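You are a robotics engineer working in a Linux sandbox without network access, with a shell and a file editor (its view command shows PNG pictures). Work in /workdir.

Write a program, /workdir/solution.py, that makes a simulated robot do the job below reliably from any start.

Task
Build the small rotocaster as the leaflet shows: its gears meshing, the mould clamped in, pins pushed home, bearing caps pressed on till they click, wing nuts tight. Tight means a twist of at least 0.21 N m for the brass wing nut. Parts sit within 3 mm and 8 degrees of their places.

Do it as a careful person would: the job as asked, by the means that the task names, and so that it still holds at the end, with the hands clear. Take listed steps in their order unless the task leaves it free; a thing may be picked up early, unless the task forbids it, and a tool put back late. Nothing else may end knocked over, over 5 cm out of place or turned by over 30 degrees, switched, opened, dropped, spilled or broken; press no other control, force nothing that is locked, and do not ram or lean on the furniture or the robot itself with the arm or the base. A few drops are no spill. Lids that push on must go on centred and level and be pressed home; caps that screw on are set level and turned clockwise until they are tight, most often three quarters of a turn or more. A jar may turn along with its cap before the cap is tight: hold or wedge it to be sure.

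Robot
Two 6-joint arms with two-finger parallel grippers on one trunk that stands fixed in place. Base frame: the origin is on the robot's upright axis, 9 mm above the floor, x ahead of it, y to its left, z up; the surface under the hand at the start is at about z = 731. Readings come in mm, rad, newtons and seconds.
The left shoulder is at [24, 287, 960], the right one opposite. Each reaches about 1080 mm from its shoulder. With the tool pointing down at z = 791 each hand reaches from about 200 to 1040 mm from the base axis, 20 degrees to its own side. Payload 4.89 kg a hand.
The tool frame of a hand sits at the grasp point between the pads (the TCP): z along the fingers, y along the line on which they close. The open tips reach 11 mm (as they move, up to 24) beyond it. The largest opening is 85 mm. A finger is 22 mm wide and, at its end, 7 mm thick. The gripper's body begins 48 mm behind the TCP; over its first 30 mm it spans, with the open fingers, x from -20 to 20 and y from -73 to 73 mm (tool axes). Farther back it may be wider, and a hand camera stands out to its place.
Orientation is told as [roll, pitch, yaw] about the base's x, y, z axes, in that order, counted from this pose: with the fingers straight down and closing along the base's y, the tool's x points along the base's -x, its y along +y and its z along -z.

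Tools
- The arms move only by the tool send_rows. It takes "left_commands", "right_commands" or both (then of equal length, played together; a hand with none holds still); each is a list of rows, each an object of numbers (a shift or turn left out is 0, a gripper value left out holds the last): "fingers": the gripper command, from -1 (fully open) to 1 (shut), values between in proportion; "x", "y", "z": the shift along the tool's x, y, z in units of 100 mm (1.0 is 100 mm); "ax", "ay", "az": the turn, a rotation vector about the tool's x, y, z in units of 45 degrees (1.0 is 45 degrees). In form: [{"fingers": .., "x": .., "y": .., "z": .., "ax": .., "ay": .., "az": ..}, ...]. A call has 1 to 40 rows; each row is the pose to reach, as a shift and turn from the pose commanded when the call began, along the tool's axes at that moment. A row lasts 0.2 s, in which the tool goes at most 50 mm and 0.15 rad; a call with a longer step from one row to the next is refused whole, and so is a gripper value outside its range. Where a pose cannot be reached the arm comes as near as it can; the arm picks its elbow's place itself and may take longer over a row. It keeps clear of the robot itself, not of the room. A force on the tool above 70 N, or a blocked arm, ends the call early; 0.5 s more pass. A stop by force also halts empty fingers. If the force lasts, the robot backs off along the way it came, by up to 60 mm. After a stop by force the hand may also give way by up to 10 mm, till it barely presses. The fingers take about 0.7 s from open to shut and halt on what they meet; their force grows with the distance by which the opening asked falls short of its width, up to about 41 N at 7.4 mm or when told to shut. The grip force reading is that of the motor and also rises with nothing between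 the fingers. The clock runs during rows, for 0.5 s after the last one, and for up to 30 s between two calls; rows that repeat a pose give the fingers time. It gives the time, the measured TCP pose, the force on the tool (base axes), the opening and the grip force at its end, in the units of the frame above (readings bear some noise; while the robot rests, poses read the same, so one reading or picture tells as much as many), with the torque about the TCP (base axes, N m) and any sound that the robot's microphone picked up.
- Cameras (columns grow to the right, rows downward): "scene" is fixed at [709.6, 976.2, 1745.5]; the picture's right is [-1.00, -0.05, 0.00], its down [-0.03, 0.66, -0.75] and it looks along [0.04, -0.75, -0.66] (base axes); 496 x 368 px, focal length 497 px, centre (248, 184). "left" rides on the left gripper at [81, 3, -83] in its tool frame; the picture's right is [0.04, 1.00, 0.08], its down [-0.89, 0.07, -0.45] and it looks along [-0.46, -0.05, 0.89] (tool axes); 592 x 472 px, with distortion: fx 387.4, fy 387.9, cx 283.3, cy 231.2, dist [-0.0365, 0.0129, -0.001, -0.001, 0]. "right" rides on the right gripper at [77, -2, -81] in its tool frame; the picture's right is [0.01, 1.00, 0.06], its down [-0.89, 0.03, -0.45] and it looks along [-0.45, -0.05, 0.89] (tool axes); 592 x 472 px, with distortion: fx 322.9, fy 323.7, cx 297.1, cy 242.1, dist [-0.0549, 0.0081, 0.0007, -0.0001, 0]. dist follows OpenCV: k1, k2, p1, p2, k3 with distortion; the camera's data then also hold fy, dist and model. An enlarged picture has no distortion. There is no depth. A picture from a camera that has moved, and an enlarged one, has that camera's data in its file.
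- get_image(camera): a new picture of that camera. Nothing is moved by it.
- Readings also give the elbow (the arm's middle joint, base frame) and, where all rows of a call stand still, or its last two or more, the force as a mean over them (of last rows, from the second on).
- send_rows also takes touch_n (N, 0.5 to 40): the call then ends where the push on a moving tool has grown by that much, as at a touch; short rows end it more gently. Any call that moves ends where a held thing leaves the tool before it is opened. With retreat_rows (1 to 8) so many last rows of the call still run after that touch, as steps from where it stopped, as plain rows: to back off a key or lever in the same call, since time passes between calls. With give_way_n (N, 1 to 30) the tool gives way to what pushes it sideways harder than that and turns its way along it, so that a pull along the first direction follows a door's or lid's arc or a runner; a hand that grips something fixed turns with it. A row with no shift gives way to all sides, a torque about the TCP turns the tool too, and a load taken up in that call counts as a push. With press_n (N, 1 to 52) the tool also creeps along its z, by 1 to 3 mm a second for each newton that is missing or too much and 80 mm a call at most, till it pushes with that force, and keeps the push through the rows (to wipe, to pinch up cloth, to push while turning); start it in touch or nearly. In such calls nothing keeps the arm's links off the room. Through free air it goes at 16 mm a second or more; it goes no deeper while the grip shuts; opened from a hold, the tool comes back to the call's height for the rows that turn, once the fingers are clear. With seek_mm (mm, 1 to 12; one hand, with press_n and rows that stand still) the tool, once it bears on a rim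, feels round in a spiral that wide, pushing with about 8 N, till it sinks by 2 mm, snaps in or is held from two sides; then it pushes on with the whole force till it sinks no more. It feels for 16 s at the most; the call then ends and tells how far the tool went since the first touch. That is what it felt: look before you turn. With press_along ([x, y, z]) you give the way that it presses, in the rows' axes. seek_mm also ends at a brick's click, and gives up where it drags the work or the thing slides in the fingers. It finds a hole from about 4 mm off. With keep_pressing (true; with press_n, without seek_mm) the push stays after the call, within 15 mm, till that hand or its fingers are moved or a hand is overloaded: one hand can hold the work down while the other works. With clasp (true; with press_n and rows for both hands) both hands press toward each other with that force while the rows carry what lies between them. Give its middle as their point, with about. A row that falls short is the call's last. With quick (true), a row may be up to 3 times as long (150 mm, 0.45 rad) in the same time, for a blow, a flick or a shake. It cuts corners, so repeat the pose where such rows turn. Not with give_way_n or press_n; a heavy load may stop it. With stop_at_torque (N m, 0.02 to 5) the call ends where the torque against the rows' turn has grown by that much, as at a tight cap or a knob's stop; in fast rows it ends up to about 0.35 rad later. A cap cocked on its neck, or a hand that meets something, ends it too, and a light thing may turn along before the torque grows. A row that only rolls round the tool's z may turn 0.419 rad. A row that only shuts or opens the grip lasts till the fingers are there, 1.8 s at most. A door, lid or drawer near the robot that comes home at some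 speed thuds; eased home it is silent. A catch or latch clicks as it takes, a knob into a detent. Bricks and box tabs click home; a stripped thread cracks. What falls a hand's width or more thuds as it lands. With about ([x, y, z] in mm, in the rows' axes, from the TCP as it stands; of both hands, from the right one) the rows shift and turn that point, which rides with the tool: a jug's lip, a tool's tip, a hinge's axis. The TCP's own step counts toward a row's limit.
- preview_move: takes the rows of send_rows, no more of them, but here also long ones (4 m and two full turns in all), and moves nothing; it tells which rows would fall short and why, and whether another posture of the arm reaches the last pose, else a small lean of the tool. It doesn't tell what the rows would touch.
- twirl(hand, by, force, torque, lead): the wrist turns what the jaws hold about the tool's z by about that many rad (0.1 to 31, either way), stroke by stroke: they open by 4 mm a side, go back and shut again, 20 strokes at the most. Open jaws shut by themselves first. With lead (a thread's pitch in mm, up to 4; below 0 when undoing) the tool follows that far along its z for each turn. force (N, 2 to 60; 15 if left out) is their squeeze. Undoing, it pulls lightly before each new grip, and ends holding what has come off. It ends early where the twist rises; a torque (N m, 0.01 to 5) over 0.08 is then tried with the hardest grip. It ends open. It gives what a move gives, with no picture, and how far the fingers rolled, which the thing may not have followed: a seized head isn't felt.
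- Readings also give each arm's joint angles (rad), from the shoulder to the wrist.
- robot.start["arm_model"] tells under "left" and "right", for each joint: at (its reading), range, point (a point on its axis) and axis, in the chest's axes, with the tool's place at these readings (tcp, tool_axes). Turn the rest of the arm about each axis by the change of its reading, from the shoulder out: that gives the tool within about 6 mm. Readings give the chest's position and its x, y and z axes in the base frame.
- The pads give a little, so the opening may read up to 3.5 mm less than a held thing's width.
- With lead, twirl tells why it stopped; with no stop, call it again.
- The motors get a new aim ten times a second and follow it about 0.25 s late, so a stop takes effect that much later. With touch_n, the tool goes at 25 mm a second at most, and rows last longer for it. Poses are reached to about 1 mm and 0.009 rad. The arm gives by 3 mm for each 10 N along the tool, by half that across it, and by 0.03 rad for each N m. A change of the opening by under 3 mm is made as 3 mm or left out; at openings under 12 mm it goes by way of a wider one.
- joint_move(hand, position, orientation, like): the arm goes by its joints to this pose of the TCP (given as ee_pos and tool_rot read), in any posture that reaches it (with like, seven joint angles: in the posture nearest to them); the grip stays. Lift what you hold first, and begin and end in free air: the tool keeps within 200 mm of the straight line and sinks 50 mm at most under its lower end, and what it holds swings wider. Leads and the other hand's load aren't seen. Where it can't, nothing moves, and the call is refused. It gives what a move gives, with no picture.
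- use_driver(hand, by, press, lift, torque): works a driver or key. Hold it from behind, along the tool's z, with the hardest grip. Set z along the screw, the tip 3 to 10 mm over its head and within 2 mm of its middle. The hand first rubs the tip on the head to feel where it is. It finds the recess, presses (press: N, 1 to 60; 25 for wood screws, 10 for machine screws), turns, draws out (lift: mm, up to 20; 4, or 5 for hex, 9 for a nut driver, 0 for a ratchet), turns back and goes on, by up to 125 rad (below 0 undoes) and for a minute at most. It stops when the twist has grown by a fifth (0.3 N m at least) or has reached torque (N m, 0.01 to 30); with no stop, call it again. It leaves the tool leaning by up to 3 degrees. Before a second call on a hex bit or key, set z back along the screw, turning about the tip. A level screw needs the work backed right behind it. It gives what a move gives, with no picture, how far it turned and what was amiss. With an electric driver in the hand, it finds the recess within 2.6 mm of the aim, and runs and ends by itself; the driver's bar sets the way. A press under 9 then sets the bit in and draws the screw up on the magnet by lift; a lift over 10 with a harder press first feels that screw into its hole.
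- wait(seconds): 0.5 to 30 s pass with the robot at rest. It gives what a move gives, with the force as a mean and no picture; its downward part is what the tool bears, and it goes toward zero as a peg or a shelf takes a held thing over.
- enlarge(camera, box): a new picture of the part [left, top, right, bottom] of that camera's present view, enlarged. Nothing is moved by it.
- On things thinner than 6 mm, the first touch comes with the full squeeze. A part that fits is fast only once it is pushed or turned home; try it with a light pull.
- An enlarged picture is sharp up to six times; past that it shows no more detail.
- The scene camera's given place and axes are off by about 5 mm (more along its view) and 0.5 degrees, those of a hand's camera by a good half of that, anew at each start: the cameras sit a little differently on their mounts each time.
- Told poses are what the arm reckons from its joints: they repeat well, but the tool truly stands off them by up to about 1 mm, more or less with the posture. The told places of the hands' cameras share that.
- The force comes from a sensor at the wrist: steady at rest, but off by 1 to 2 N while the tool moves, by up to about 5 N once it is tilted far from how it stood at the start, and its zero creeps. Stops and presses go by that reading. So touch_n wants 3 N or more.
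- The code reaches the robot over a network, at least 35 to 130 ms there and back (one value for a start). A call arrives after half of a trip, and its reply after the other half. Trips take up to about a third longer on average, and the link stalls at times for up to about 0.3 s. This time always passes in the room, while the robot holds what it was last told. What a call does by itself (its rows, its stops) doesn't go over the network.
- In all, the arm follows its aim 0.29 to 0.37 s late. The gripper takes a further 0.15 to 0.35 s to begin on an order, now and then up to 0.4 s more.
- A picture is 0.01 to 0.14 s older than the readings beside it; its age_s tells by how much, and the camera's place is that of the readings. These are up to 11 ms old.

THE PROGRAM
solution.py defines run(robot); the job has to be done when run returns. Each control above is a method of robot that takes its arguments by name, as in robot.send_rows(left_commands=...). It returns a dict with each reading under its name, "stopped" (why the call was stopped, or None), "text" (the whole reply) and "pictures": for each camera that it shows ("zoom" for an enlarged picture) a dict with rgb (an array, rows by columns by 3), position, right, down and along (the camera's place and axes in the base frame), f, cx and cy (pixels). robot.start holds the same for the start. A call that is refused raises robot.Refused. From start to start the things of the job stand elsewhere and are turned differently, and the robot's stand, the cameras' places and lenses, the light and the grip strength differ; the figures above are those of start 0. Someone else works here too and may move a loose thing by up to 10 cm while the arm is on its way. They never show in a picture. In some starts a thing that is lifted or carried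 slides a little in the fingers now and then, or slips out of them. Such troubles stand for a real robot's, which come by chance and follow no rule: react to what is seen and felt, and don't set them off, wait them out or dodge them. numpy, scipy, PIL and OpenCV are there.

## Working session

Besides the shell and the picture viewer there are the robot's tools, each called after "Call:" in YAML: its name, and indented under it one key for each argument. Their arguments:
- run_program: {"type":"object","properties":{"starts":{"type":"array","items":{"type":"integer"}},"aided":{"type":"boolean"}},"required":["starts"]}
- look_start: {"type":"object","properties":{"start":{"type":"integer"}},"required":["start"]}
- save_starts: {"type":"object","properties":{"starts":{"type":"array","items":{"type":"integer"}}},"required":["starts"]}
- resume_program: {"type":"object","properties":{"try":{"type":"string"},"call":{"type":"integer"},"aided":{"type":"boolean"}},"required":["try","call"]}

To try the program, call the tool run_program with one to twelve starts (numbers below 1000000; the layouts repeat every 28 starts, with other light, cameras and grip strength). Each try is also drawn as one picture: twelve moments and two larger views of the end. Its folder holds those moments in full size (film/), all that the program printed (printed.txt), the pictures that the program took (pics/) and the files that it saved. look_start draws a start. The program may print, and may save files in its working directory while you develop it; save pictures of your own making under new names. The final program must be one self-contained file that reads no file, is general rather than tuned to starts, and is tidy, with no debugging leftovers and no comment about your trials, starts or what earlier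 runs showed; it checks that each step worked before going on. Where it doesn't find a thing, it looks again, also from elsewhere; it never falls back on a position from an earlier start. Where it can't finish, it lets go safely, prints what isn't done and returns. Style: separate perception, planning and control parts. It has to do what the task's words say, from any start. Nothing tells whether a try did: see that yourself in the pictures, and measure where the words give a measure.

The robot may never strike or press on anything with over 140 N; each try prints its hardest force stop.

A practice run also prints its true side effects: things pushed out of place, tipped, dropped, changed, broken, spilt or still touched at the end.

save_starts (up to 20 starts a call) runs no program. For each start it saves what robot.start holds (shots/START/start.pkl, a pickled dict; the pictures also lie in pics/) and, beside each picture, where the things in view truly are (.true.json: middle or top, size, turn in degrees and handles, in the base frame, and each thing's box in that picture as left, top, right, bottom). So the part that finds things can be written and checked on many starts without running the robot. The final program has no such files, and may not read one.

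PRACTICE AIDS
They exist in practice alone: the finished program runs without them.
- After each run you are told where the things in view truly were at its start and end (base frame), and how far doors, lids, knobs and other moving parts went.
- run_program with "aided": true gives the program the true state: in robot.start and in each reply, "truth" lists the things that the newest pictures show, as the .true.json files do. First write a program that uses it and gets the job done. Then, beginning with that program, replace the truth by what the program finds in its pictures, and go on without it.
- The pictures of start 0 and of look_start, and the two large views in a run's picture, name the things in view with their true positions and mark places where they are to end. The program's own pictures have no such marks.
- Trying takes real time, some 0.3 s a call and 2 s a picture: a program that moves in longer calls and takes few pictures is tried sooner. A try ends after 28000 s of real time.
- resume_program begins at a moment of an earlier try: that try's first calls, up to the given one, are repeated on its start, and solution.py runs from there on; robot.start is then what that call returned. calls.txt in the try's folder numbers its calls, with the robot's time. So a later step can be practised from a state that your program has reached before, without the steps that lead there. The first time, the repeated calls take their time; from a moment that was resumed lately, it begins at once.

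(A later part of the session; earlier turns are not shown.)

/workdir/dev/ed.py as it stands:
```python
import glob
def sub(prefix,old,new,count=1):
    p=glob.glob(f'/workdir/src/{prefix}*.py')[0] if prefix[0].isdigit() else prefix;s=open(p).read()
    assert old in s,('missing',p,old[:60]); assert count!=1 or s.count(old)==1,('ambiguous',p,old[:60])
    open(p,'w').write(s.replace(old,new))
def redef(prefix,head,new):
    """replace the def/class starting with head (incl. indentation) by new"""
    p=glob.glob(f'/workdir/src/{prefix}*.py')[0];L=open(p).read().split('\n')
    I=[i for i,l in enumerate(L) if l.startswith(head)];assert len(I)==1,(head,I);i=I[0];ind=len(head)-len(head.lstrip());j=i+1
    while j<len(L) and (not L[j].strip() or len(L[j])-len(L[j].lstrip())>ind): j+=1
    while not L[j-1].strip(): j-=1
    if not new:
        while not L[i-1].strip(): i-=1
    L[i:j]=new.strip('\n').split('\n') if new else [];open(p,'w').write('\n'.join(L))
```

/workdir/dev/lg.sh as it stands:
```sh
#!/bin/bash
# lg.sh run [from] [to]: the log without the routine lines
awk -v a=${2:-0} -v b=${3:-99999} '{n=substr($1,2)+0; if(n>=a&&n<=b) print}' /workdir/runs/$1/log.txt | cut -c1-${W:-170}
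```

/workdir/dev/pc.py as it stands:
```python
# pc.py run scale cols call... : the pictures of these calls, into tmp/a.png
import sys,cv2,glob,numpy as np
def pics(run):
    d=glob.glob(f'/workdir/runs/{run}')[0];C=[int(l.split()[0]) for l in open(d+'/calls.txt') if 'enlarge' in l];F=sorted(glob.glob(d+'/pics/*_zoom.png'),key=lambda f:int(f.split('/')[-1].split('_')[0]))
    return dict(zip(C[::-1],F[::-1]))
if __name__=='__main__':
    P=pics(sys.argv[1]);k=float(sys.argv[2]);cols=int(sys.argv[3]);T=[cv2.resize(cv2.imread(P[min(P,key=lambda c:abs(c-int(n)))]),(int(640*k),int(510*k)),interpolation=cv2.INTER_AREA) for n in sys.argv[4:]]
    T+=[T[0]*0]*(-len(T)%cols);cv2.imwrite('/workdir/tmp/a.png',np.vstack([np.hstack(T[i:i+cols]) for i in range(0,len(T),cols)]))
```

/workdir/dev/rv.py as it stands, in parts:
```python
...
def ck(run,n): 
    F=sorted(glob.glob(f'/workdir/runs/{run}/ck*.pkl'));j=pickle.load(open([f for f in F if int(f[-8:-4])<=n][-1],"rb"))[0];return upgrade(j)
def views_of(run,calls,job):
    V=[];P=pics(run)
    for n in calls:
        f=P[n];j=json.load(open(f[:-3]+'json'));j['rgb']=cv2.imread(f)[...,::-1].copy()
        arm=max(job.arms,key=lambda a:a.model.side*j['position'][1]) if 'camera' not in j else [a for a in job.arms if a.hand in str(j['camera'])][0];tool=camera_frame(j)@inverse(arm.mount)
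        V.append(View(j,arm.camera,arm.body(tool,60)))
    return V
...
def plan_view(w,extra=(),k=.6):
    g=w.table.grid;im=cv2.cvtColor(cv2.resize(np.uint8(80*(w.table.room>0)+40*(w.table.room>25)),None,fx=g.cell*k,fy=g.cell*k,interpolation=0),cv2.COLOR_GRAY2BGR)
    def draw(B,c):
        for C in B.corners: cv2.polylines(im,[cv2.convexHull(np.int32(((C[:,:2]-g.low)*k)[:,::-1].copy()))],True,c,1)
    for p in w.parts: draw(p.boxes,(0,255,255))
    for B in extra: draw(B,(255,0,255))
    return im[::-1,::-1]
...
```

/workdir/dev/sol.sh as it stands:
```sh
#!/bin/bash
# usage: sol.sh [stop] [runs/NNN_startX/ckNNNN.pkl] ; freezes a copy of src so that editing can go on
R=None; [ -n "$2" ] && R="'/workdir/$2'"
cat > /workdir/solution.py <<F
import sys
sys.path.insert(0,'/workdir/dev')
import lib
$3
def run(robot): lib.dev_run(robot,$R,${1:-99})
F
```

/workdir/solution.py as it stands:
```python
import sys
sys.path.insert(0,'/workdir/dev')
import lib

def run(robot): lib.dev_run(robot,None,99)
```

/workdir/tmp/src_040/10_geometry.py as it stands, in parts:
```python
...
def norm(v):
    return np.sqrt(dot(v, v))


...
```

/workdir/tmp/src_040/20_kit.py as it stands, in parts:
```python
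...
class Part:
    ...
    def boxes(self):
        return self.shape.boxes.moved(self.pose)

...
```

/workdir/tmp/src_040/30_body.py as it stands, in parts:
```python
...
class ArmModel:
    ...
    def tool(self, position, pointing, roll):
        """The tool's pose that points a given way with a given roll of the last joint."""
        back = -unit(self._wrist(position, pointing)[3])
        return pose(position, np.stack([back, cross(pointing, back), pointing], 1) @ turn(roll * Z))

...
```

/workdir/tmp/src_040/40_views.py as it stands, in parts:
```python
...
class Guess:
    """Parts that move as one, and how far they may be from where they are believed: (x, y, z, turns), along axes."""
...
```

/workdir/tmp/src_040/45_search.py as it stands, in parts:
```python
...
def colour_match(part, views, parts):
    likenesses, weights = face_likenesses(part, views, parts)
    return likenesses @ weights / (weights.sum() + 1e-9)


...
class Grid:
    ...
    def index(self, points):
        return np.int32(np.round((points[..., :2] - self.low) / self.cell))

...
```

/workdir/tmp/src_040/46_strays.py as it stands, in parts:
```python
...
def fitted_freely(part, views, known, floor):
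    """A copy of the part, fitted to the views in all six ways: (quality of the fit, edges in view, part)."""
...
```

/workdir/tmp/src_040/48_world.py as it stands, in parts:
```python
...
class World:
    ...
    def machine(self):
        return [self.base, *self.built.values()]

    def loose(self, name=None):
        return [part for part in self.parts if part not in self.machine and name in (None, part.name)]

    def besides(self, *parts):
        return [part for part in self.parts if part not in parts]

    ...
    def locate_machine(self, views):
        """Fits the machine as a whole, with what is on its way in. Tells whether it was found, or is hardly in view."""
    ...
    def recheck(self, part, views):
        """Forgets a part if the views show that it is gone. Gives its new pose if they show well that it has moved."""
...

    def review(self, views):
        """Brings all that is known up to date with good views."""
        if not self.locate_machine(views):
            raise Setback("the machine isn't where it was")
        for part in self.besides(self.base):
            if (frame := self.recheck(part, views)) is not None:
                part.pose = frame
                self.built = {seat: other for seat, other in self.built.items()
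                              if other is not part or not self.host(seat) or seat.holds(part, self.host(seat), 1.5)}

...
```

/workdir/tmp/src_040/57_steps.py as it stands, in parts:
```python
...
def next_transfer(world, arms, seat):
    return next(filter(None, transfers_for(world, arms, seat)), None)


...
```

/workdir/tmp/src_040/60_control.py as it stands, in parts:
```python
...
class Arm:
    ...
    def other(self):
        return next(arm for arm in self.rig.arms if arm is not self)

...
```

```bash
cd /workdir; grep -h "dropped" runs/0[234]*/log.txt | sed 's/.*dropped //; s/\[//; s/\]//' | awk '{h=$NF; x=$(NF-2); $NF="";$(NF-1)="";$(NF-2)=""; gsub(/ +$/,""); a[$0]=a[$0] sprintf(" %d/%d",x,h)} END{for(k in a) print k":"a[k]}'; cd dev; export OMP_NUM_THREADS=1 OPENBLAS_NUM_THREADS=1; cat > t2.py <<'E'
from rv import *
j=ck('040_start137',239);w=j.world
seat=[s for s in SEATS if s not in w.built][0]
t=next_transfer(w,j.arms,seat);print(t.part.centre,t.put.tool[:3,3],w.table.edge[:3,3],w.floor)
cv2.imwrite('/workdir/tmp/a.png',plan_view(w,[t.part.boxes],.45))
E
python3 t2.py; sed -n 1,234p ../src/40_views.py | sed -n '/^class Guess/,$p'
```

```text
short cap: 704/219 707/49
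long cap: 998/284 735/218 877/172 793/51 720/53 972/158
rest: 790/228 795/103 825/93 734/95
upright: 778/140
wing nut: 763/146
mould: 749/53
pin: 988/148 961/87 886/220 804/68 648/109 674/219
crank: 747/119 767/61 804/66
outer frame: 778/47
[ 606.49 -142.45  739.47] [ 786.35 -346.94  787.88] [ 547.5  -232.5   730.79] 730.7899653237006
class Guess:
    """Parts that move as one, and how far they may be from where they are believed: (x, y, z, turns), along axes."""

    def __init__(self, parts, doubt, axes=np.eye(3)):
        self.parts = parts
        self.start = parts[0].pose
        spread = np.kron(np.eye(2), axes)
        self.stiffness = spread @ np.diag(1 / np.square(doubt)) @ spread.T
        self.matched, self.sought = 0.0, 0

    @property
    def pivot(self):
        return self.parts[0].centre

    @property
    def moved(self):
        return difference(self.parts[0].pose, self.start, self.parts[0].shape.centre)

    @property
    def agreement(self):
        """The share of the edges in view that were found where the fit puts them."""
        return self.matched / (self.sought + 4)

    @property
    def evidence(self):
        """How much the edges in view speak for the guess, or against it."""
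        return self.matched - 0.5 * self.sought

    def nudge(self, step):
        pivot = self.pivot
        for part in self.parts:
            part.pose = nudged(part.pose, step, pivot)


def fit(guesses, views, parts, spans, floor=None, cameras=None, scale_doubt=1e-9):
    """Moves the guesses till their edges lie on those in the views, looking ever less far for them.

    The parts may hide them. Cameras, given with their doubts, and the kit's scale can be fitted along with them.
    """
    cameras = cameras or {}
    place = {unknown: np.arange(6) + 6 * k for k, unknown in enumerate([*guesses, *cameras])}
    size = 6 * len(place) + 1
    first_errors = {camera: camera.error for camera in cameras}
    for count, span in enumerate(spans):
        if count % 3 == 0:
            edges = [(guess, part, part.scale, view, *visible_edges(view, part, parts, floor))
                     for guess in guesses for part in guess.parts for view in views]
        matrix, vector = np.zeros((size, size)), np.zeros(size)
        matrix[-1, -1] = scale_doubt ** -2
        for guess in guesses:
            matrix[np.ix_(place[guess], place[guess])] = guess.stiffness
            vector[place[guess]] = -guess.stiffness @ guess.moved
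            guess.matched, guess.sought = 0.0, 0
        for camera, doubt in cameras.items():
            matrix[place[camera], place[camera]] = 1 / np.square(doubt)
            vector[place[camera]] = (first_errors[camera] - camera.error) / np.square(doubt)
        for guess, part, scale, view, points, tangents in edges:
            if len(points) < 3:
                continue
            points, frame = apply(part.pose, points * part.scale / scale), view.frame
            normals, gaps, weights = measure_edges(view, points, tangents @ part.pose[:3, :3].T, span)
            slopes = [normals, cross(points - guess.pivot, normals), dot(normals, points - part.pose[:3, 3])[:, None]]
            columns = [*place[guess], size - 1]
            if view.camera in cameras:
                slopes += [-normals @ frame[:3, :3], -cross(points - frame[:3, 3], normals) @ frame[:3, :3]]
                columns += list(place[view.camera])
            pixel = norm(part.centre - frame[:3, 3]) / view.focal
            guess.matched += np.sum((np.abs(gaps) < 0.3 + 0.6 * pixel) & (weights > 0.15))
            guess.sought += len(gaps)
            noise = np.hypot(span / 3, 0.4 * pixel)
            weights = weights / (1 + (gaps / noise) ** 2) ** 2 / max(noise, 0.4) ** 2
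            slopes = np.hstack(slopes)
            matrix[np.ix_(columns, columns)] += slopes.T @ (slopes * weights[:, None])
            vector[columns] += slopes.T @ (weights * gaps)
        step = np.linalg.solve(matrix, vector)
        for guess in guesses:
            guess.nudge(step[place[guess]])
            for part in guess.parts:
                part.scale *= 1 + round(step[-1], 6)
        for camera in cameras:
            camera.error = camera.error + step[place[camera]]


def matched_rays(views):
    """Specks that two views share: the views' numbers (n, 2), the rays in the cameras' axes (n, 2, 3) and colours."""
    finder = cv2.SIFT_create(nfeatures=900, contrastThreshold=0.012)
    specks = [finder.detectAndCompute(cv2.cvtColor(view.rgb, cv2.COLOR_RGB2GRAY), None) for view in views]
    pixels = [np.array([speck.pt for speck in found]) - 0.25 for found, _ in specks]
    pairs, rays, colours = [], [], []
    for a, b in itertools.combinations([k for k in range(len(views)) if len(pixels[k]) > 5], 2):
        for best, second in cv2.BFMatcher().knnMatch(specks[a][1], specks[b][1], k=2):
            if best.distance < 0.7 * second.distance:
                ends = ((views[a], pixels[a][best.queryIdx]), (views[b], pixels[b][best.trainIdx]))
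                pairs.append((a, b))
                rays.append([np.r_[(pixel - view.middle) / view.focal, 1] for view, pixel in ends])
                colours.append(views[a].pyramid[1][int(ends[0][1][1] / 2), int(ends[0][1][0] / 2)])
    return np.array(pairs), unit(np.array(rays)), np.array(colours)


def calibrate(camera, views):
    """Sets the camera's error so that the rays to shared specks meet, and gives the specks' places and colours."""
    views = [view for view in views if view.camera is camera]
    pairs, rays, colours = matched_rays(views)
    told = np.array([view.told for view in views])

    def lines(error):
        frames = (told @ small_pose(error))[pairs]
        return frames[..., :3, 3], np.einsum("nkij,nkj->nki", frames[..., :3, :3], rays)

    def misses(error):
        eyes, ways = lines(error)
        across = unit(eyes[:, 0] - eyes[:, 1])
        planes = cross(across[:, None], ways)
        return 400 * dot(planes[:, 0], ways[:, 1]) / norm(planes).mean(1)

    near = np.abs(misses(camera.error)) < 20
    for noise in (6, 2, 0.7, 0.3):
        camera.error = least_squares(lambda error: misses(error)[near], camera.error, loss="cauchy", f_scale=noise,
                                     x_scale=(1, 1, 1, 0.005, 0.005, 0.005)).x
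    eyes, ways = lines(camera.error)
    normal = cross(ways[:, 0], ways[:, 1])
    depth = dot(cross(eyes[:, 1] - eyes[:, 0], ways[:, 1]), normal) / dot(normal, normal)
    good = (np.abs(misses(camera.error)) < 1) & (norm(normal) > 0.15)
    return (eyes[:, 0] + depth[:, None] * ways[:, 0])[good], colours[good]
```

View /workdir/tmp/a.png

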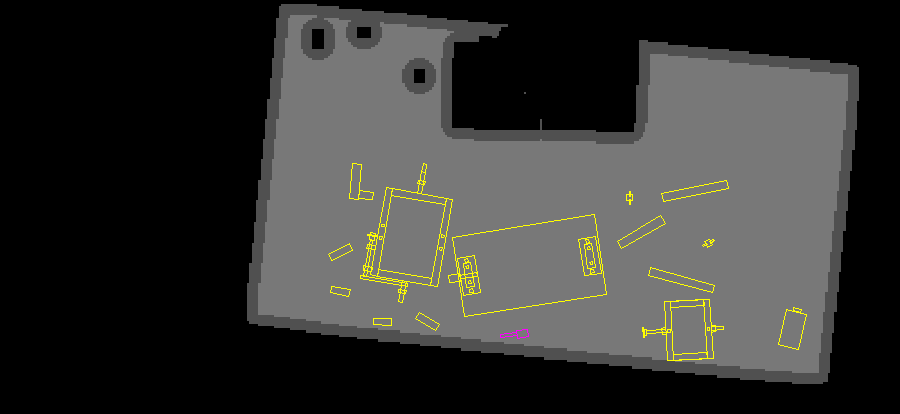

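```bash
cd /workdir/dev; export OMP_NUM_THREADS=1 OPENBLAS_NUM_THREADS=1; grep -n "^LEAST_QUALITY" ../src/*.py; cat > t2.py <<'E'
from rv import *
run='040_start144'
j=ck(run,1155);w=j.world;j2=ck(run,1166)
calls=[n for n in sorted(pics(run)) if 1157<n<=1166];print(calls)
V=views_of(run,calls,j)
w.locate_machine(V)
S=[]
for p in w.besides(w.base):
    q,sh,seen=fitted_freely(p,V,w.besides(p),w.floor)
    c=p.at(p.pose);g=Guess([c],(0.3,.3,.3,.003,.003,.003));fit([g],V,w.besides(p),(1.5,1.2,1.2),w.floor)
    print(p.name,round(q,2),round(sh,2),round(norm(seen.corners-p.corners).mean(),1),'stay',round(g.agreement*colour_match(c,V,w.besides(p)),2),round(norm(c.corners-p.corners).mean(),1))
E
python3 t2.py; cd ..; grep -h "review" runs/0[34]*/log.txt | awk '{m=$NF;s=$(NF-1);q=$(NF-2); if(m>3&&s>0.8&&q>0.5){$NF="";$(NF-1)="";$(NF-2)="";$1="";$2="";a[$0]++}} END{for(k in a)print k,a[k]}'
```

```text
../src/45_search.py:15:LEAST_QUALITY = 0.35
[1160, 1162, 1164, 1166]
[0] machine 0.75 9326 [-1.28 -0.37  0.11  0.   -0.    0.  ]
rest 0.62 0.3 1.9 stay 0.49 0.3
rest 0.58 0.19 2.1 stay 0.3 0.2
upright 0.82 0.52 2.9 stay 0.62 0.6
upright 0.63 0.88 6.3 stay 0.68 0.4
inner frame 0.69 2.15 0.5 stay 0.68 0.4
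outer frame 0.69 2.09 0.2 stay 0.69 0.2
mould 0.74 1.8 0.6 stay 0.73 0.3
clamp bar 0.87 1.95 0.4 stay 0.88 0.3
crank 0.74 1.84 0.9 stay 0.74 0.8
long cap 0.83 2.37 0.6 stay 0.83 0.4
long cap 0.9 2.38 1.8 stay 0.4 0.9
short cap 0.83 2.02 0.5 stay 0.81 0.4
short cap 0.81 2.19 0.7 stay 0.83 0.6
pin 0.88 0.59 2.3 stay 0.56 0.4
pin 0.73 0.79 3.9 stay 0.27 0.3
wing nut 0.73 2.03 0.5 stay 0.7 0.2
wing nut 0.71 2.29 0.7 stay 0.68 0.3
  inner frame    1
  clamp bar    3
  upright    1
  crank    1
  long cap    1
  wing nut    1
  short cap    1
  pin    60
```

```bash
cd /workdir/dev; export OMP_NUM_THREADS=1 OPENBLAS_NUM_THREADS=1; cat > /tmp/e1.py <<'E'
from ed import *
sub('48','''    def review(self, views):''','''    def is_locked_in(self, part):
        """Whether the part is kept in its seat by one that was built on later."""
        later = self.machine[self.machine.index(part) + 1:] if part in self.machine else []
        return any(other.boxes.gap(part.boxes, 2) < 1.5 for other in later)

    def review(self, views):''')
sub('48','''        for part in self.besides(self.base):
            if (frame := self.recheck(part, views)) is not None:''','''        for part in self.loose() + self.machine[:0:-1]:
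            if not self.is_locked_in(part) and (frame := self.recheck(part, views)) is not None:''')
E
PYTHONPATH=. python3 /tmp/e1.py; cat > t2.py <<'E'
from rv import *
run='040_start144'
j=ck(run,1155);w=j.world
print([(p.name,w.is_locked_in(p)) for p in w.machine])
V=views_of(run,[1160, 1162, 1164, 1166],j);w.review(V);print(len(w.built))
E
python3 t2.py; cd ..; W=150 dev/lg.sh 040_start140 236 290 | grep -vE "review|machine"; W=150 dev/lg.sh 040_start141 378 400 | grep -vE "review|machine"
```

```text
[('base', True), ('upright', True), ('upright', True), ('pin', False), ('pin', False), ('rest', True), ('rest', True), ('outer frame', True), ('long cap', True), ('long cap', False), ('inner frame', True), ('short cap', False), ('short cap', False), ('mould', True), ('clamp bar', True), ('wing nut', False), ('wing nut', False), ('crank', False)]
[0] machine 0.75 9326 [-1.28 -0.37  0.11  0.   -0.    0.  ]
[0] review crank 0.74 1.84 0.91
[0] review wing nut 0.73 2.03 0.52
[0] review wing nut 0.71 2.29 0.72
[0] review short cap 0.81 2.19 0.75
[0] review short cap 0.83 2.02 0.52
[0] review long cap 0.9 2.38 1.85
[0] review pin 0.73 0.79 3.92
[0] review pin 0.88 0.59 2.28
17
[240] measure 88 p82 b93 u80
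[240] line up [ 0.25 -0.26  0.52] [ 0.22  0.28 -0.15]
[245] measure 86 p87 b92 u77
[245] line up [-0.24  0.19  0.23] [ 0.04 -0.36 -0.19]
[246] in [-0.12  0.1  -0.63]
[251] pushed [ 0.6 -8.   0.6] False
[256] measure! 33 p38 b26 u35
[256] SETBACK the pin wasn't seen in its seat
[256] == built 2 t 448 real 662 pin
[265] spot pin 0.75 1.17 [784.95  49.88 769.21]
[271] stray pin 0.83 1.21 [784.94  49.9   38.95] [-0.03 -0.06  1.  ] True
[277] grip pin left 0.15 1.82 1.5 12.06
[282] pushed [  0.67 -12.24   0.04] False
[288] measure 70 p89 b92 u58
[288] seated pin [ 0.35 -0.47 -0.56] [-3.89  4.54  1.21]
[288] == built 3 t 515 real 711
[378] measure 88 l97 b91 u91 o96
[378] seated long cap [-0.1  -0.06 -0.39] [-0.06  0.23  0.2 ]
[378] == built 8 t 663 real 903
[382] confirm long cap 0.96
[385] grip long cap left -0.24 2.65 2.13 20.0
[386] drawn [-0.65 -0.08  1.45] False
[387] no route right 18.0 18.0 [ 728.85 -347.88  964.82]
[387] no route right 18.0 18.0 [ 689.08 -359.79  942.39]
[387] no route right 18.0 18.0 [ 773.61 -325.47  975.6 ]
[387] no route right 18.0 18.0 [ 736.12 -360.23  940.  ]
[387] no route right 18.0 18.0 [ 679.53 -351.25  955.7 ]
[387] no route right 18.0 18.0 [ 782.11 -292.47  999.54]
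[388] SETBACK the long cap's seat can't be watched
[388] == built 8 t 695 real 940
[394] confirm long cap 0.95
[399] confirm long cap 0.95
```

```bash
cd /workdir; dev/sol.sh; rm -rf tmp/src_041; cp -r src tmp/src_041
```

```text
(no output)
```

Call:
run_program:
  starts: [145,146,147,148,149,150,151,152,153,154,155,156]

```text
start 145: the program ran to its end; ended at 1758 s after 1029 calls; force stops 0; side effects: none; picture: runs/041_start145/film.png
truly, at the start (base frame, mm): caster base middle [873.0, -34.0, 774.0], turned -92.0 degrees; caster upright middle [926.0, -463.0, 808.0], turned 12.0 degrees; locking pin middle [641.0, 154.0, 757.0], turned -86.0 degrees; loading rest middle [848.0, -373.0, 800.0], turned -9.0 degrees; caster upright middle [951.0, -257.0, 808.0], turned -165.0 degrees; locking pin middle [644.0, -5.0, 757.0], turned -82.0 degrees; loading rest middle [898.0, -307.0, 800.0], turned 14.0 degrees; outer frame middle [844.0, 240.0, 765.0], turned 7.0 degrees; inner frame middle [700.0, -340.0, 782.0], turned 164.0 degrees; trial mould middle [758.0, -543.0, 770.0], turned -67.0 degrees; clamp bar middle [741.0, 23.0, 754.0], turned -12.0 degrees; caster crank middle [832.0, 408.0, 759.0], turned 71.0 degrees; long bearing cap middle [659.0, -111.0, 756.0], turned 167.0 degrees; long bearing cap middle [690.0, 376.0, 756.0], turned 122.0 degrees; short bearing cap middle [834.0, -252.0, 756.0], turned -116.0 degrees; short bearing cap middle [999.0, 1.0, 756.0], turned -100.0 degrees
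truly, at the end (base frame, mm): caster base middle [779.0, -48.0, 774.0], turned -90.0 degrees; caster upright middle [780.0, -186.0, 827.0], turned 90.0 degrees; locking pin middle [780.0, -199.0, 786.0], turned -9.0 degrees; loading rest middle [779.0, -96.0, 809.0], turned -90.0 degrees; caster upright middle [778.0, 89.0, 827.0], turned -90.0 degrees; locking pin middle [779.0, 103.0, 786.0], turned -173.0 degrees; loading rest middle [779.0, -1.0, 809.0], turned 90.0 degrees; outer frame middle [768.0, -40.0, 876.0], turned 90.0 degrees; inner frame middle [766.0, -49.0, 894.0], turned 90.0 degrees; trial mould middle [778.0, -45.0, 888.0], turned 90.0 degrees; clamp bar middle [779.0, -49.0, 915.0], turned -90.0 degrees; caster crank middle [807.0, 126.0, 869.0], turned -180.0 degrees; long bearing cap middle [780.0, -186.0, 885.0], turned -90.0 degrees; long bearing cap middle [778.0, 89.0, 885.0], turned 91.0 degrees; short bearing cap middle [847.0, -49.0, 891.0], turned -90.0 degrees; short bearing cap middle [711.0, -49.0, 891.0], turned -90.0 degrees
The rotocaster is built.
calls 1029 t 1758 real 2517 setbacks 3

start 146: the program ran to its end; ended at 1987 s after 1109 calls; force stops 0; side effects: none; picture: runs/041_start146/film.png
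truly, at the start (base frame, mm): caster base middle [871.0, 27.0, 764.0], turned -92.0 degrees; caster upright middle [1003.0, -195.0, 801.0], turned -97.0 degrees; locking pin middle [714.0, 478.0, 745.0], turned 83.0 degrees; loading rest middle [860.0, -310.0, 792.0], turned 4.0 degrees; caster upright middle [890.0, -200.0, 801.0], turned 12.0 degrees; locking pin middle [695.0, 161.0, 745.0], turned 95.0 degrees; loading rest middle [1021.0, -357.0, 792.0], turned 18.0 degrees; outer frame middle [742.0, 319.0, 753.0], turned 2.0 degrees; inner frame middle [705.0, -276.0, 773.0], turned -75.0 degrees; trial mould middle [750.0, -425.0, 759.0], turned 122.0 degrees; clamp bar middle [640.0, -118.0, 742.0], turned 51.0 degrees; caster crank middle [914.0, 486.0, 747.0], turned 61.0 degrees; long bearing cap middle [621.0, 40.0, 744.0], turned 38.0 degrees; long bearing cap middle [629.0, 167.0, 744.0], turned -7.0 degrees; short bearing cap middle [694.0, -39.0, 744.0], turned 21.0 degrees; short bearing cap middle [611.0, 451.0, 744.0], turned -81.0 degrees
truly, at the end (base frame, mm): caster base middle [713.0, 30.0, 764.0], turned -77.0 degrees; caster upright middle [745.0, -116.0, 822.0], turned -77.0 degrees; locking pin middle [677.0, 191.0, 777.0], turned -176.0 degrees; loading rest middle [724.0, -21.0, 801.0], turned 103.0 degrees; caster upright middle [680.0, 176.0, 822.0], turned 102.0 degrees; locking pin middle [749.0, -131.0, 777.0], turned 22.0 degrees; loading rest middle [701.0, 80.0, 801.0], turned 103.0 degrees; outer frame middle [698.0, 36.0, 875.0], turned 103.0 degrees; inner frame middle [699.0, 25.0, 894.0], turned 103.0 degrees; trial mould middle [711.0, 32.0, 888.0], turned 103.0 degrees; clamp bar middle [713.0, 27.0, 917.0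], turned 102.0 degrees; caster crank middle [701.0, 222.0, 867.0], turned -167.0 degrees; long bearing cap middle [745.0, -116.0, 885.0], turned -78.0 degrees; long bearing cap middle [680.0, 176.0, 885.0], turned -77.0 degrees; short bearing cap middle [640.0, 13.0, 891.0], turned -78.0 degrees; short bearing cap middle [785.0, 45.0, 891.0], turned -77.0 degrees
The rotocaster is built.
calls 1109 t 1987 real 2577 setbacks 2

start 147: the program ran to its end; ended at 1980 s after 1206 calls; force stops 0; side effects: none; picture: runs/041_start147/film.png
truly, at the start (base frame, mm): caster base middle [896.0, -66.0, 764.0], turned 94.0 degrees; caster upright middle [626.0, -239.0, 800.0], turned -114.0 degrees; locking pin middle [748.0, 63.0, 746.0], turned -101.0 degrees; loading rest middle [973.0, -387.0, 791.0], turned 21.0 degrees; caster upright middle [961.0, -270.0, 800.0], turned 124.0 degrees; locking pin middle [757.0, -196.0, 746.0], turned -100.0 degrees; loading rest middle [851.0, -372.0, 791.0], turned 13.0 degrees; outer frame middle [840.0, 240.0, 754.0], turned 10.0 degrees; inner frame middle [703.0, -357.0, 772.0], turned 11.0 degrees; trial mould middle [647.0, -578.0, 760.0], turned 102.0 degrees; clamp bar middle [665.0, -145.0, 743.0], turned -44.0 degrees; caster crank middle [839.0, 377.0, 748.0], turned 67.0 degrees; long bearing cap middle [658.0, 275.0, 745.0], turned -4.0 degrees; long bearing cap middle [648.0, 18.0, 745.0], turned -10.0 degrees; short bearing cap middle [709.0, -30.0, 745.0], turned -101.0 degrees; short bearing cap middle [711.0, -227.0, 745.0], turned 73.0 degrees
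truly, at the end (base frame, mm): caster base middle [747.0, -51.0, 764.0], turned 79.0 degrees; caster upright middle [776.0, 91.0, 820.0], turned -102.0 degrees; locking pin middle [779.0, 106.0, 776.0], turned 160.0 degrees; loading rest middle [738.0, -101.0, 800.0], turned 79.0 degrees; caster upright middle [719.0, -193.0, 820.0], turned 79.0 degrees; locking pin middle [717.0, -208.0, 776.0], turned -3.0 degrees; loading rest middle [758.0, -2.0, 800.0], turned 79.0 degrees; outer frame middle [738.0, -40.0, 871.0], turned 79.0 degrees; inner frame middle [734.0, -50.0, 890.0], turned 79.0 degrees; trial mould middle [748.0, -49.0, 883.0], turned 79.0 degrees; clamp bar middle [746.0, -53.0, 912.0], turned 77.0 degrees; caster crank middle [813.0, 123.0, 863.0], turned 169.0 degrees; long bearing cap middle [776.0, 91.0, 881.0], turned -101.0 degrees; long bearing cap middle [719.0, -193.0, 881.0], turned -101.0 degrees; short bearing cap middle [677.0, -38.0, 886.0], turned -101.0 degrees; short bearing cap middle [818.0, -67.0, 886.0], turned 78.0 degrees
The rotocaster is built.
calls 1206 t 1980 real 3489 setbacks 2

start 148: the program ran to its end; ended at 2002 s after 1184 calls; force stops 0; side effects: none; picture: runs/041_start148/film.png
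truly, at the start (base frame, mm): caster base middle [882.0, -81.0, 774.0], turned -93.0 degrees; caster upright middle [885.0, -306.0, 810.0], turned 30.0 degrees; locking pin middle [660.0, 85.0, 756.0], turned -64.0 degrees; loading rest middle [798.0, -391.0, 801.0], turned -13.0 degrees; caster upright middle [1081.0, -391.0, 810.0], turned -145.0 degrees; locking pin middle [734.0, -8.0, 756.0], turned -8.0 degrees; loading rest middle [866.0, -432.0, 801.0], turned -16.0 degrees; outer frame middle [825.0, 227.0, 764.0], turned -4.0 degrees; inner frame middle [680.0, -350.0, 782.0], turned 116.0 degrees; trial mould middle [651.0, -542.0, 770.0], turned 142.0 degrees; clamp bar middle [651.0, -191.0, 753.0], turned 0.0 degrees; caster crank middle [992.0, 395.0, 758.0], turned 15.0 degrees; long bearing cap middle [705.0, 61.0, 755.0], turned 10.0 degrees; long bearing cap middle [647.0, -28.0, 755.0], turned 158.0 degrees; short bearing cap middle [699.0, -139.0, 755.0], turned -8.0 degrees; brass wing nut middle [807.0, 464.0, 754.0], turned -106.0 degrees
truly, at the end (base frame, mm): caster base middle [722.0, -76.0, 774.0], turned -94.0 degrees; caster upright middle [733.0, 68.0, 829.0], turned 86.0 degrees; locking pin middle [710.0, -235.0, 786.0], turned -177.0 degrees; loading rest middle [718.0, -126.0, 810.0], turned -94.0 degrees; caster upright middle [711.0, -220.0, 829.0], turned -94.0 degrees; locking pin middle [734.0, 83.0, 786.0], turned -13.0 degrees; loading rest middle [726.0, -26.0, 810.0], turned -94.0 degrees; outer frame middle [711.0, -65.0, 881.0], turned 86.0 degrees; inner frame middle [709.0, -76.0, 900.0], turned 86.0 degrees; trial mould middle [722.0, -73.0, 893.0], turned 86.0 degrees; clamp bar middle [722.0, -77.0,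 922.0], turned -95.0 degrees; caster crank middle [766.0, 105.0, 873.0], turned 176.0 degrees; long bearing cap middle [733.0, 68.0, 891.0], turned -94.0 degrees; long bearing cap middle [711.0, -220.0, 891.0], turned 86.0 degrees; short bearing cap middle [650.0, -71.0, 896.0], turned -94.0 degrees; short bearing cap middle [794.0, -82.0, 896.0], turned -94.0 degrees
The rotocaster is built.
calls 1184 t 2002 real 3139 setbacks 3

start 149: the program ran to its end; ended at 2170 s after 1220 calls; force stops 0; side effects: none; picture: runs/041_start149/film.png
truly, at the start (base frame, mm): caster base middle [913.0, 190.0, 767.0], turned -91.0 degrees; caster upright middle [764.0, -18.0, 803.0], turned 98.0 degrees; locking pin middle [663.0, -9.0, 749.0], turned -80.0 degrees; loading rest middle [836.0, -172.0, 795.0], turned -17.0 degrees; caster upright middle [1003.0, -140.0, 803.0], turned 162.0 degrees; locking pin middle [1004.0, -46.0, 749.0], turned -123.0 degrees; loading rest middle [890.0, -237.0, 795.0], turned -4.0 degrees; outer frame middle [782.0, 471.0, 757.0], turned 1.0 degrees; inner frame middle [694.0, -180.0, 776.0], turned 138.0 degrees; trial mould middle [782.0, -403.0, 763.0], turned 179.0 degrees; clamp bar middle [661.0, 115.0, 746.0], turned -13.0 degrees; caster crank middle [788.0, 620.0, 751.0], turned 98.0 degrees; long bearing cap middle [739.0, 227.0, 748.0], turned 16.0 degrees; long bearing cap middle [683.0, 305.0, 748.0], turned 5.0 degrees; short bearing cap middle [778.0, 305.0, 748.0], turned 108.0 degrees; short bearing cap middle [711.0, 655.0, 748.0], turned 138.0 degrees
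truly, at the end (base frame, mm): caster base middle [725.0, 151.0, 767.0], turned -90.0 degrees; caster upright middle [726.0, 296.0, 823.0], turned 89.0 degrees; locking pin middle [725.0, -8.0, 780.0], turned -7.0 degrees; loading rest middle [726.0, 202.0, 803.0], turned -90.0 degrees; caster upright middle [724.0, 7.0, 823.0], turned -90.0 degrees; locking pin middle [725.0, 311.0, 780.0], turned -7.0 degrees; loading rest middle [725.0, 101.0, 803.0], turned -90.0 degrees; outer frame middle [713.0, 160.0, 875.0], turned 90.0 degrees; inner frame middle [711.0, 150.0, 893.0], turned 89.0 degrees; trial mould middle [724.0, 154.0, 887.0], turned 89.0 degrees; clamp bar middle [724.0, 149.0, 915.0], turned -91.0 degrees; caster crank middle [756.0, 334.0, 867.0], turned 180.0 degrees; long bearing cap middle [724.0, 6.0, 884.0], turned -90.0 degrees; long bearing cap middle [726.0, 296.0, 884.0], turned 89.0 degrees; short bearing cap middle [653.0, 151.0, 890.0], turned 89.0 degrees; short bearing cap middle [797.0, 150.0, 890.0], turned 90.0 degrees
The rotocaster is built.
calls 1220 t 2170 real 3062 setbacks 5

start 150: the program ran to its end; ended at 2082 s after 1233 calls; force stops 0; side effects: none; picture: runs/041_start150/film.png
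truly, at the start (base frame, mm): caster base middle [894.0, 28.0, 757.0], turned -83.0 degrees; caster upright middle [971.0, -257.0, 791.0], turned 179.0 degrees; locking pin middle [708.0, -153.0, 740.0], turned 145.0 degrees; loading rest middle [863.0, -384.0, 783.0], turned 10.0 degrees; caster upright middle [675.0, -436.0, 791.0], turned 127.0 degrees; locking pin middle [646.0, 28.0, 740.0], turned -89.0 degrees; loading rest middle [904.0, -310.0, 783.0], turned 37.0 degrees; outer frame middle [746.0, 287.0, 747.0], turned 11.0 degrees; inner frame middle [750.0, -311.0, 765.0], turned -3.0 degrees; trial mould middle [900.0, -568.0, 753.0], turned 23.0 degrees; clamp bar middle [641.0, -111.0, 737.0], turned 15.0 degrees; caster crank middle [679.0, 465.0, 742.0], turned 58.0 degrees; long bearing cap middle [704.0, 77.0, 739.0], turned 78.0 degrees; long bearing cap middle [733.0, -31.0, 739.0], turned 23.0 degrees; short bearing cap middle [609.0, 56.0, 739.0], turned -125.0 degrees; short bearing cap middle [626.0, 397.0, 739.0], turned -97.0 degrees
truly, at the end (base frame, mm): caster base middle [702.0, 1.0, 757.0], turned -84.0 degrees; caster upright middle [716.0, -137.0, 811.0], turned -84.0 degrees; loading rest middle [707.0, -47.0, 792.0], turned 96.0 degrees; caster upright middle [688.0, 140.0, 811.0], turned -84.0 degrees; locking pin middle [717.0, -151.0, 769.0], turned 15.0 degrees; loading rest middle [697.0, 49.0, 792.0], turned 96.0 degrees; outer frame middle [689.0, 11.0, 860.0], turned 96.0 degrees; inner frame middle [688.0, 1.0, 878.0], turned 95.0 degrees; trial mould middle [700.0, 6.0, 872.0], turned 95.0 degrees; clamp bar middle [701.0, 1.0, 900.0], turned -85.0 degrees; caster crank middle [712.0, 181.0, 853.0], turned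 -174.0 degrees; long bearing cap middle [688.0, 140.0, 869.0], turned 96.0 degrees; long bearing cap middle [716.0, -137.0, 869.0], turned 96.0 degrees; short bearing cap middle [770.0, 9.0, 875.0], turned -84.0 degrees; short bearing cap middle [632.0, -5.0, 875.0], turned -84.0 degrees; brass wing nut middle [745.0, 7.0, 913.0], turned -82.0 degrees
The rotocaster is built.
calls 1233 t 2082 real 3236 setbacks 4

start 151: the program ran to its end; ended at 1800 s after 1040 calls; force stops 0; side effects: none; picture: runs/041_start151/film.png
truly, at the start (base frame, mm): caster base middle [899.0, 139.0, 769.0], turned -91.0 degrees; caster upright middle [737.0, -73.0, 804.0], turned -133.0 degrees; locking pin middle [614.0, 88.0, 751.0], turned -113.0 degrees; loading rest middle [850.0, -224.0, 795.0], turned -7.0 degrees; caster upright middle [857.0, -101.0, 804.0], turned 6.0 degrees; locking pin middle [613.0, 248.0, 751.0], turned 77.0 degrees; loading rest middle [987.0, -234.0, 795.0], turned 6.0 degrees; outer frame middle [770.0, 409.0, 759.0], turned 6.0 degrees; inner frame middle [704.0, -250.0, 777.0], turned 28.0 degrees; trial mould middle [835.0, -396.0, 765.0], turned -167.0 degrees; clamp bar middle [655.0, -5.0, 748.0], turned -44.0 degrees; caster crank middle [816.0, 569.0, 753.0], turned 99.0 degrees; long bearing cap middle [680.0, 96.0, 750.0], turned -12.0 degrees; long bearing cap middle [750.0, 70.0, 750.0], turned -57.0 degrees; short bearing cap middle [984.0, -110.0, 750.0], turned -24.0 degrees; short bearing cap middle [754.0, 208.0, 750.0], turned -175.0 degrees
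truly, at the end (base frame, mm): caster base middle [744.0, 49.0, 769.0], turned -95.0 degrees; caster upright middle [731.0, -91.0, 823.0], turned 85.0 degrees; locking pin middle [731.0, -105.0, 781.0], turned -12.0 degrees; loading rest middle [740.0, 0.0, 804.0], turned -95.0 degrees; caster upright middle [756.0, 189.0, 823.0], turned 84.0 degrees; locking pin middle [759.0, 203.0, 781.0], turned -178.0 degrees; loading rest middle [748.0, 97.0, 804.0], turned -95.0 degrees; outer frame middle [733.0, 59.0, 873.0], turned 85.0 degrees; inner frame middle [730.0, 49.0, 891.0], turned 85.0 degrees; trial mould middle [742.0, 52.0, 885.0], turned 85.0 degrees; clamp bar middle [742.0, 47.0, 913.0], turned -95.0 degrees; caster crank middle [788.0, 224.0, 865.0], turned 175.0 degrees; long bearing cap middle [756.0, 189.0, 882.0], turned -95.0 degrees; long bearing cap middle [731.0, -91.0, 882.0], turned -95.0 degrees; short bearing cap middle [674.0, 55.0, 888.0], turned -95.0 degrees; short bearing cap middle [813.0, 42.0, 888.0], turned -95.0 degrees
The rotocaster is built.
calls 1040 t 1800 real 2298 setbacks 2

start 152: the program ran to its end; ended at 2042 s after 1140 calls; force stops 0; side effects: none; picture: runs/041_start152/film.png
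truly, at the start (base frame, mm): caster base middle [901.0, -45.0, 774.0], turned -102.0 degrees; caster upright middle [915.0, -302.0, 811.0], turned -37.0 degrees; locking pin middle [636.0, -36.0, 756.0], turned -95.0 degrees; loading rest middle [771.0, -399.0, 803.0], turned 12.0 degrees; caster upright middle [1026.0, -398.0, 811.0], turned 73.0 degrees; locking pin middle [755.0, 60.0, 756.0], turned 133.0 degrees; loading rest middle [831.0, -402.0, 803.0], turned -1.0 degrees; outer frame middle [807.0, 261.0, 764.0], turned -3.0 degrees; inner frame middle [653.0, -388.0, 783.0], turned 2.0 degrees; trial mould middle [679.0, -566.0, 770.0], turned 175.0 degrees; clamp bar middle [619.0, -148.0, 753.0], turned -6.0 degrees; caster crank middle [760.0, 426.0, 758.0], turned 23.0 degrees; long bearing cap middle [703.0, -48.0, 755.0], turned 129.0 degrees; long bearing cap middle [686.0, 83.0, 755.0], turned -179.0 degrees; short bearing cap middle [696.0, -109.0, 755.0], turned 68.0 degrees; short bearing cap middle [886.0, 453.0, 755.0], turned -110.0 degrees
truly, at the end (base frame, mm): caster base middle [763.0, -99.0, 774.0], turned -95.0 degrees; caster upright middle [774.0, 50.0, 832.0], turned 85.0 degrees; locking pin middle [750.0, -264.0, 787.0], turned -11.0 degrees; loading rest middle [767.0, -47.0, 812.0], turned 85.0 degrees; caster upright middle [750.0, -249.0, 832.0], turned 85.0 degrees; locking pin middle [776.0, 66.0, 787.0], turned -178.0 degrees; loading rest middle [759.0, -151.0, 812.0], turned 85.0 degrees; outer frame middle [751.0, -87.0, 886.0], turned 85.0 degrees; inner frame middle [748.0, -97.0, 905.0], turned 85.0 degrees; trial mould middle [763.0, -95.0, 898.0], turned 85.0 degrees; clamp bar middle [761.0, -99.0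, 928.0], turned 84.0 degrees; caster crank middle [808.0, 89.0, 877.0], turned 176.0 degrees; long bearing cap middle [774.0, 51.0, 895.0], turned -95.0 degrees; long bearing cap middle [750.0, -249.0, 895.0], turned 85.0 degrees; short bearing cap middle [836.0, -104.0, 902.0], turned 85.0 degrees; short bearing cap middle [688.0, -92.0, 902.0], turned -94.0 degrees
The rotocaster is built.
calls 1140 t 2042 real 3150 setbacks 4

start 153: the program ran to its end; ended at 2451 s after 1673 calls; force stops 0; side effects: none; picture: runs/041_start153/film.png
truly, at the start (base frame, mm): caster base middle [869.0, -34.0, 774.0], turned -95.0 degrees; caster upright middle [979.0, -493.0, 808.0], turned 10.0 degrees; locking pin middle [648.0, 123.0, 757.0], turned -87.0 degrees; loading rest middle [749.0, -443.0, 800.0], turned -16.0 degrees; caster upright middle [918.0, -264.0, 808.0], turned 154.0 degrees; locking pin middle [705.0, 120.0, 757.0], turned 20.0 degrees; loading rest middle [843.0, -421.0, 800.0], turned 11.0 degrees; outer frame middle [794.0, 283.0, 765.0], turned -7.0 degrees; inner frame middle [632.0, -339.0, 782.0], turned -11.0 degrees; trial mould middle [1092.0, -329.0, 770.0], turned 10.0 degrees; clamp bar middle [628.0, -113.0, 755.0], turned -57.0 degrees; caster crank middle [840.0, 426.0, 759.0], turned 19.0 degrees; long bearing cap middle [722.0, -137.0, 756.0], turned -107.0 degrees; long bearing cap middle [666.0, 41.0, 756.0], turned 21.0 degrees; short bearing cap middle [732.0, -75.0, 756.0], turned 143.0 degrees; short bearing cap middle [739.0, 0.0, 756.0], turned 95.0 degrees
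truly, at the end (base frame, mm): caster base middle [759.0, -76.0, 774.0], turned -105.0 degrees; caster upright middle [724.0, -207.0, 826.0], turned 75.0 degrees; locking pin middle [720.0, -220.0, 786.0], turned 172.0 degrees; loading rest middle [747.0, -121.0, 808.0], turned -105.0 degrees; caster upright middle [795.0, 55.0, 826.0], turned -106.0 degrees; locking pin middle [799.0, 68.0, 786.0], turned 173.0 degrees; loading rest middle [772.0, -31.0, 808.0], turned 75.0 degrees; outer frame middle [752.0, -63.0, 875.0], turned 74.0 degrees; inner frame middle [748.0, -71.0, 892.0], turned 74.0 degrees; trial mould middle [760.0, -71.0, 886.0], turned 74.0 degrees; clamp bar middle [760.0, -75.0, 913.0], turned -107.0 degrees; caster crank middle [833.0, 84.0, 867.0], turned 164.0 degrees; long bearing cap middle [795.0, 55.0, 884.0], turned -106.0 degrees; long bearing cap middle [724.0, -207.0, 884.0], turned 75.0 degrees; short bearing cap middle [825.0, -93.0, 889.0], turned 75.0 degrees; short bearing cap middle [695.0, -57.0, 889.0], turned -105.0 degrees
The rotocaster is built.
calls 1673 t 2451 real 4242 setbacks 2

start 154: the program ran to its end; ended at 1943 s after 1116 calls; force stops 0; side effects: none; picture: runs/041_start154/film.png
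truly, at the start (base frame, mm): caster base middle [890.0, -37.0, 765.0], turned -73.0 degrees; caster upright middle [729.0, -116.0, 803.0], turned -136.0 degrees; locking pin middle [709.0, 33.0, 746.0], turned -106.0 degrees; loading rest middle [901.0, -437.0, 794.0], turned -4.0 degrees; caster upright middle [922.0, -261.0, 803.0], turned -92.0 degrees; locking pin middle [648.0, 87.0, 746.0], turned -103.0 degrees; loading rest middle [987.0, -392.0, 794.0], turned -5.0 degrees; outer frame middle [762.0, 253.0, 755.0], turned -166.0 degrees; inner frame middle [762.0, -372.0, 774.0], turned -82.0 degrees; trial mould middle [829.0, -573.0, 761.0], turned -179.0 degrees; clamp bar middle [650.0, -170.0, 743.0], turned 24.0 degrees; caster crank middle [791.0, 405.0, 749.0], turned 43.0 degrees; long bearing cap middle [659.0, -38.0, 745.0], turned -164.0 degrees; long bearing cap middle [742.0, -45.0, 745.0], turned 102.0 degrees; short bearing cap middle [843.0, 484.0, 745.0], turned 3.0 degrees; short bearing cap middle [762.0, -262.0, 745.0], turned 5.0 degrees
truly, at the end (base frame, mm): caster base middle [745.0, -49.0, 765.0], turned -84.0 degrees; caster upright middle [760.0, -199.0, 824.0], turned -84.0 degrees; locking pin middle [762.0, -215.0, 778.0], turned -166.0 degrees; loading rest middle [740.0, 3.0, 803.0], turned 96.0 degrees; caster upright middle [730.0, 102.0, 824.0], turned -84.0 degrees; locking pin middle [730.0, 117.0, 778.0], turned -3.0 degrees; loading rest middle [750.0, -101.0, 803.0], turned -84.0 degrees; outer frame middle [731.0, -40.0, 878.0], turned 96.0 degrees; inner frame middle [730.0, -51.0, 897.0], turned 96.0 degrees; trial mould middle [744.0, -45.0, 890.0], turned 96.0 degrees; clamp bar middle [744.0, -49.0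, 921.0], turned 95.0 degrees; caster crank middle [757.0, 145.0, 869.0], turned -174.0 degrees; long bearing cap middle [730.0, 102.0, 888.0], turned -84.0 degrees; long bearing cap middle [760.0, -199.0, 888.0], turned -85.0 degrees; short bearing cap middle [670.0, -57.0, 894.0], turned -84.0 degrees; short bearing cap middle [819.0, -42.0, 894.0], turned 95.0 degrees
The rotocaster is built.
calls 1116 t 1942 real 2517 setbacks 2

start 155: the program ran to its end; ended at 2086 s after 1256 calls; force stops 0; side effects: none; picture: runs/041_start155/film.png
truly, at the start (base frame, mm): caster base middle [838.0, 25.0, 770.0], turned -86.0 degrees; caster upright middle [893.0, -174.0, 807.0], turned -91.0 degrees; locking pin middle [616.0, 165.0, 751.0], turned -116.0 degrees; loading rest middle [816.0, -318.0, 798.0], turned -1.0 degrees; caster upright middle [941.0, -306.0, 807.0], turned -17.0 degrees; locking pin middle [629.0, 53.0, 751.0], turned -96.0 degrees; loading rest middle [870.0, -303.0, 798.0], turned 9.0 degrees; outer frame middle [792.0, 316.0, 759.0], turned 1.0 degrees; inner frame middle [669.0, -312.0, 779.0], turned -18.0 degrees; trial mould middle [734.0, -461.0, 766.0], turned -69.0 degrees; clamp bar middle [608.0, -60.0, 748.0], turned -11.0 degrees; caster crank middle [932.0, 506.0, 753.0], turned 44.0 degrees; long bearing cap middle [669.0, -53.0, 750.0], turned -16.0 degrees; long bearing cap middle [675.0, 37.0, 750.0], turned 10.0 degrees; short bearing cap middle [659.0, 163.0, 750.0], turned 45.0 degrees; short bearing cap middle [694.0, -103.0, 750.0], turned 33.0 degrees
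truly, at the end (base frame, mm): caster base middle [706.0, 26.0, 770.0], turned -84.0 degrees; caster upright middle [721.0, -122.0, 827.0], turned -84.0 degrees; locking pin middle [689.0, 190.0, 783.0], turned 179.0 degrees; loading rest middle [711.0, -25.0, 807.0], turned 96.0 degrees; caster upright middle [691.0, 175.0, 827.0], turned 96.0 degrees; locking pin middle [723.0, -137.0, 783.0], turned 14.0 degrees; loading rest middle [701.0, 78.0, 807.0], turned 96.0 degrees; outer frame middle [693.0, 35.0, 881.0], turned 96.0 degrees; inner frame middle [692.0, 26.0, 900.0], turned 96.0 degrees; trial mould middle [706.0, 30.0, 893.0], turned 96.0 degrees; clamp bar middle [704.0, 26.0, 923.0], turned -85.0 degrees; caster crank middle [718.0, 219.0, 872.0], turned -174.0 degrees; long bearing cap middle [691.0, 175.0, 890.0], turned 96.0 degrees; long bearing cap middle [721.0, -122.0, 890.0], turned 96.0 degrees; short bearing cap middle [780.0, 34.0, 896.0], turned 96.0 degrees; short bearing cap middle [632.0, 19.0, 896.0], turned -84.0 degrees
The rotocaster is built.
calls 1256 t 2086 real 2988 setbacks 3

start 156: the program ran to its end; ended at 2019 s after 1200 calls; force stops 0; side effects: none; picture: runs/041_start156/film.png
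truly, at the start (base frame, mm): caster base middle [960.0, -136.0, 773.0], turned 94.0 degrees; caster upright middle [816.0, -429.0, 806.0], turned 166.0 degrees; locking pin middle [695.0, -18.0, 756.0], turned -98.0 degrees; loading rest middle [955.0, -433.0, 798.0], turned 20.0 degrees; caster upright middle [785.0, -178.0, 806.0], turned 3.0 degrees; locking pin middle [655.0, -11.0, 756.0], turned -95.0 degrees; loading rest middle [889.0, -391.0, 798.0], turned -15.0 degrees; outer frame middle [857.0, 207.0, 763.0], turned -11.0 degrees; inner frame middle [723.0, -371.0, 781.0], turned -2.0 degrees; trial mould middle [907.0, -586.0, 769.0], turned 96.0 degrees; clamp bar middle [713.0, -179.0, 753.0], turned 28.0 degrees; caster crank middle [804.0, 360.0, 758.0], turned 68.0 degrees; long bearing cap middle [771.0, 11.0, 755.0], turned 94.0 degrees; long bearing cap middle [747.0, -84.0, 755.0], turned -135.0 degrees; short bearing cap middle [641.0, -114.0, 755.0], turned 104.0 degrees; short bearing cap middle [661.0, -191.0, 755.0], turned -81.0 degrees
truly, at the end (base frame, mm): caster base middle [792.0, -100.0, 773.0], turned 88.0 degrees; caster upright middle [797.0, 35.0, 825.0], turned -92.0 degrees; locking pin middle [798.0, 48.0, 784.0], turned 169.0 degrees; loading rest middle [791.0, -146.0, 807.0], turned 88.0 degrees; caster upright middle [788.0, -234.0, 825.0], turned 88.0 degrees; locking pin middle [788.0, -248.0, 784.0], turned 7.0 degrees; loading rest middle [794.0, -53.0, 807.0], turned -92.0 degrees; outer frame middle [781.0, -90.0, 873.0], turned 88.0 degrees; inner frame middle [779.0, -99.0, 890.0], turned 88.0 degrees; trial mould middle [791.0, -96.0, 884.0], turned 88.0 degrees; clamp bar middle [791.0, -100.0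, 911.0], turned 87.0 degrees; caster crank middle [826.0, 71.0, 865.0], turned 178.0 degrees; long bearing cap middle [797.0, 35.0, 882.0], turned 89.0 degrees; long bearing cap middle [788.0, -235.0, 882.0], turned -92.0 degrees; short bearing cap middle [859.0, -102.0, 887.0], turned 88.0 degrees; short bearing cap middle [725.0, -97.0, 887.0], turned -92.0 degrees
The rotocaster is built.
calls 1200 t 2019 real 2806 setbacks 6
```

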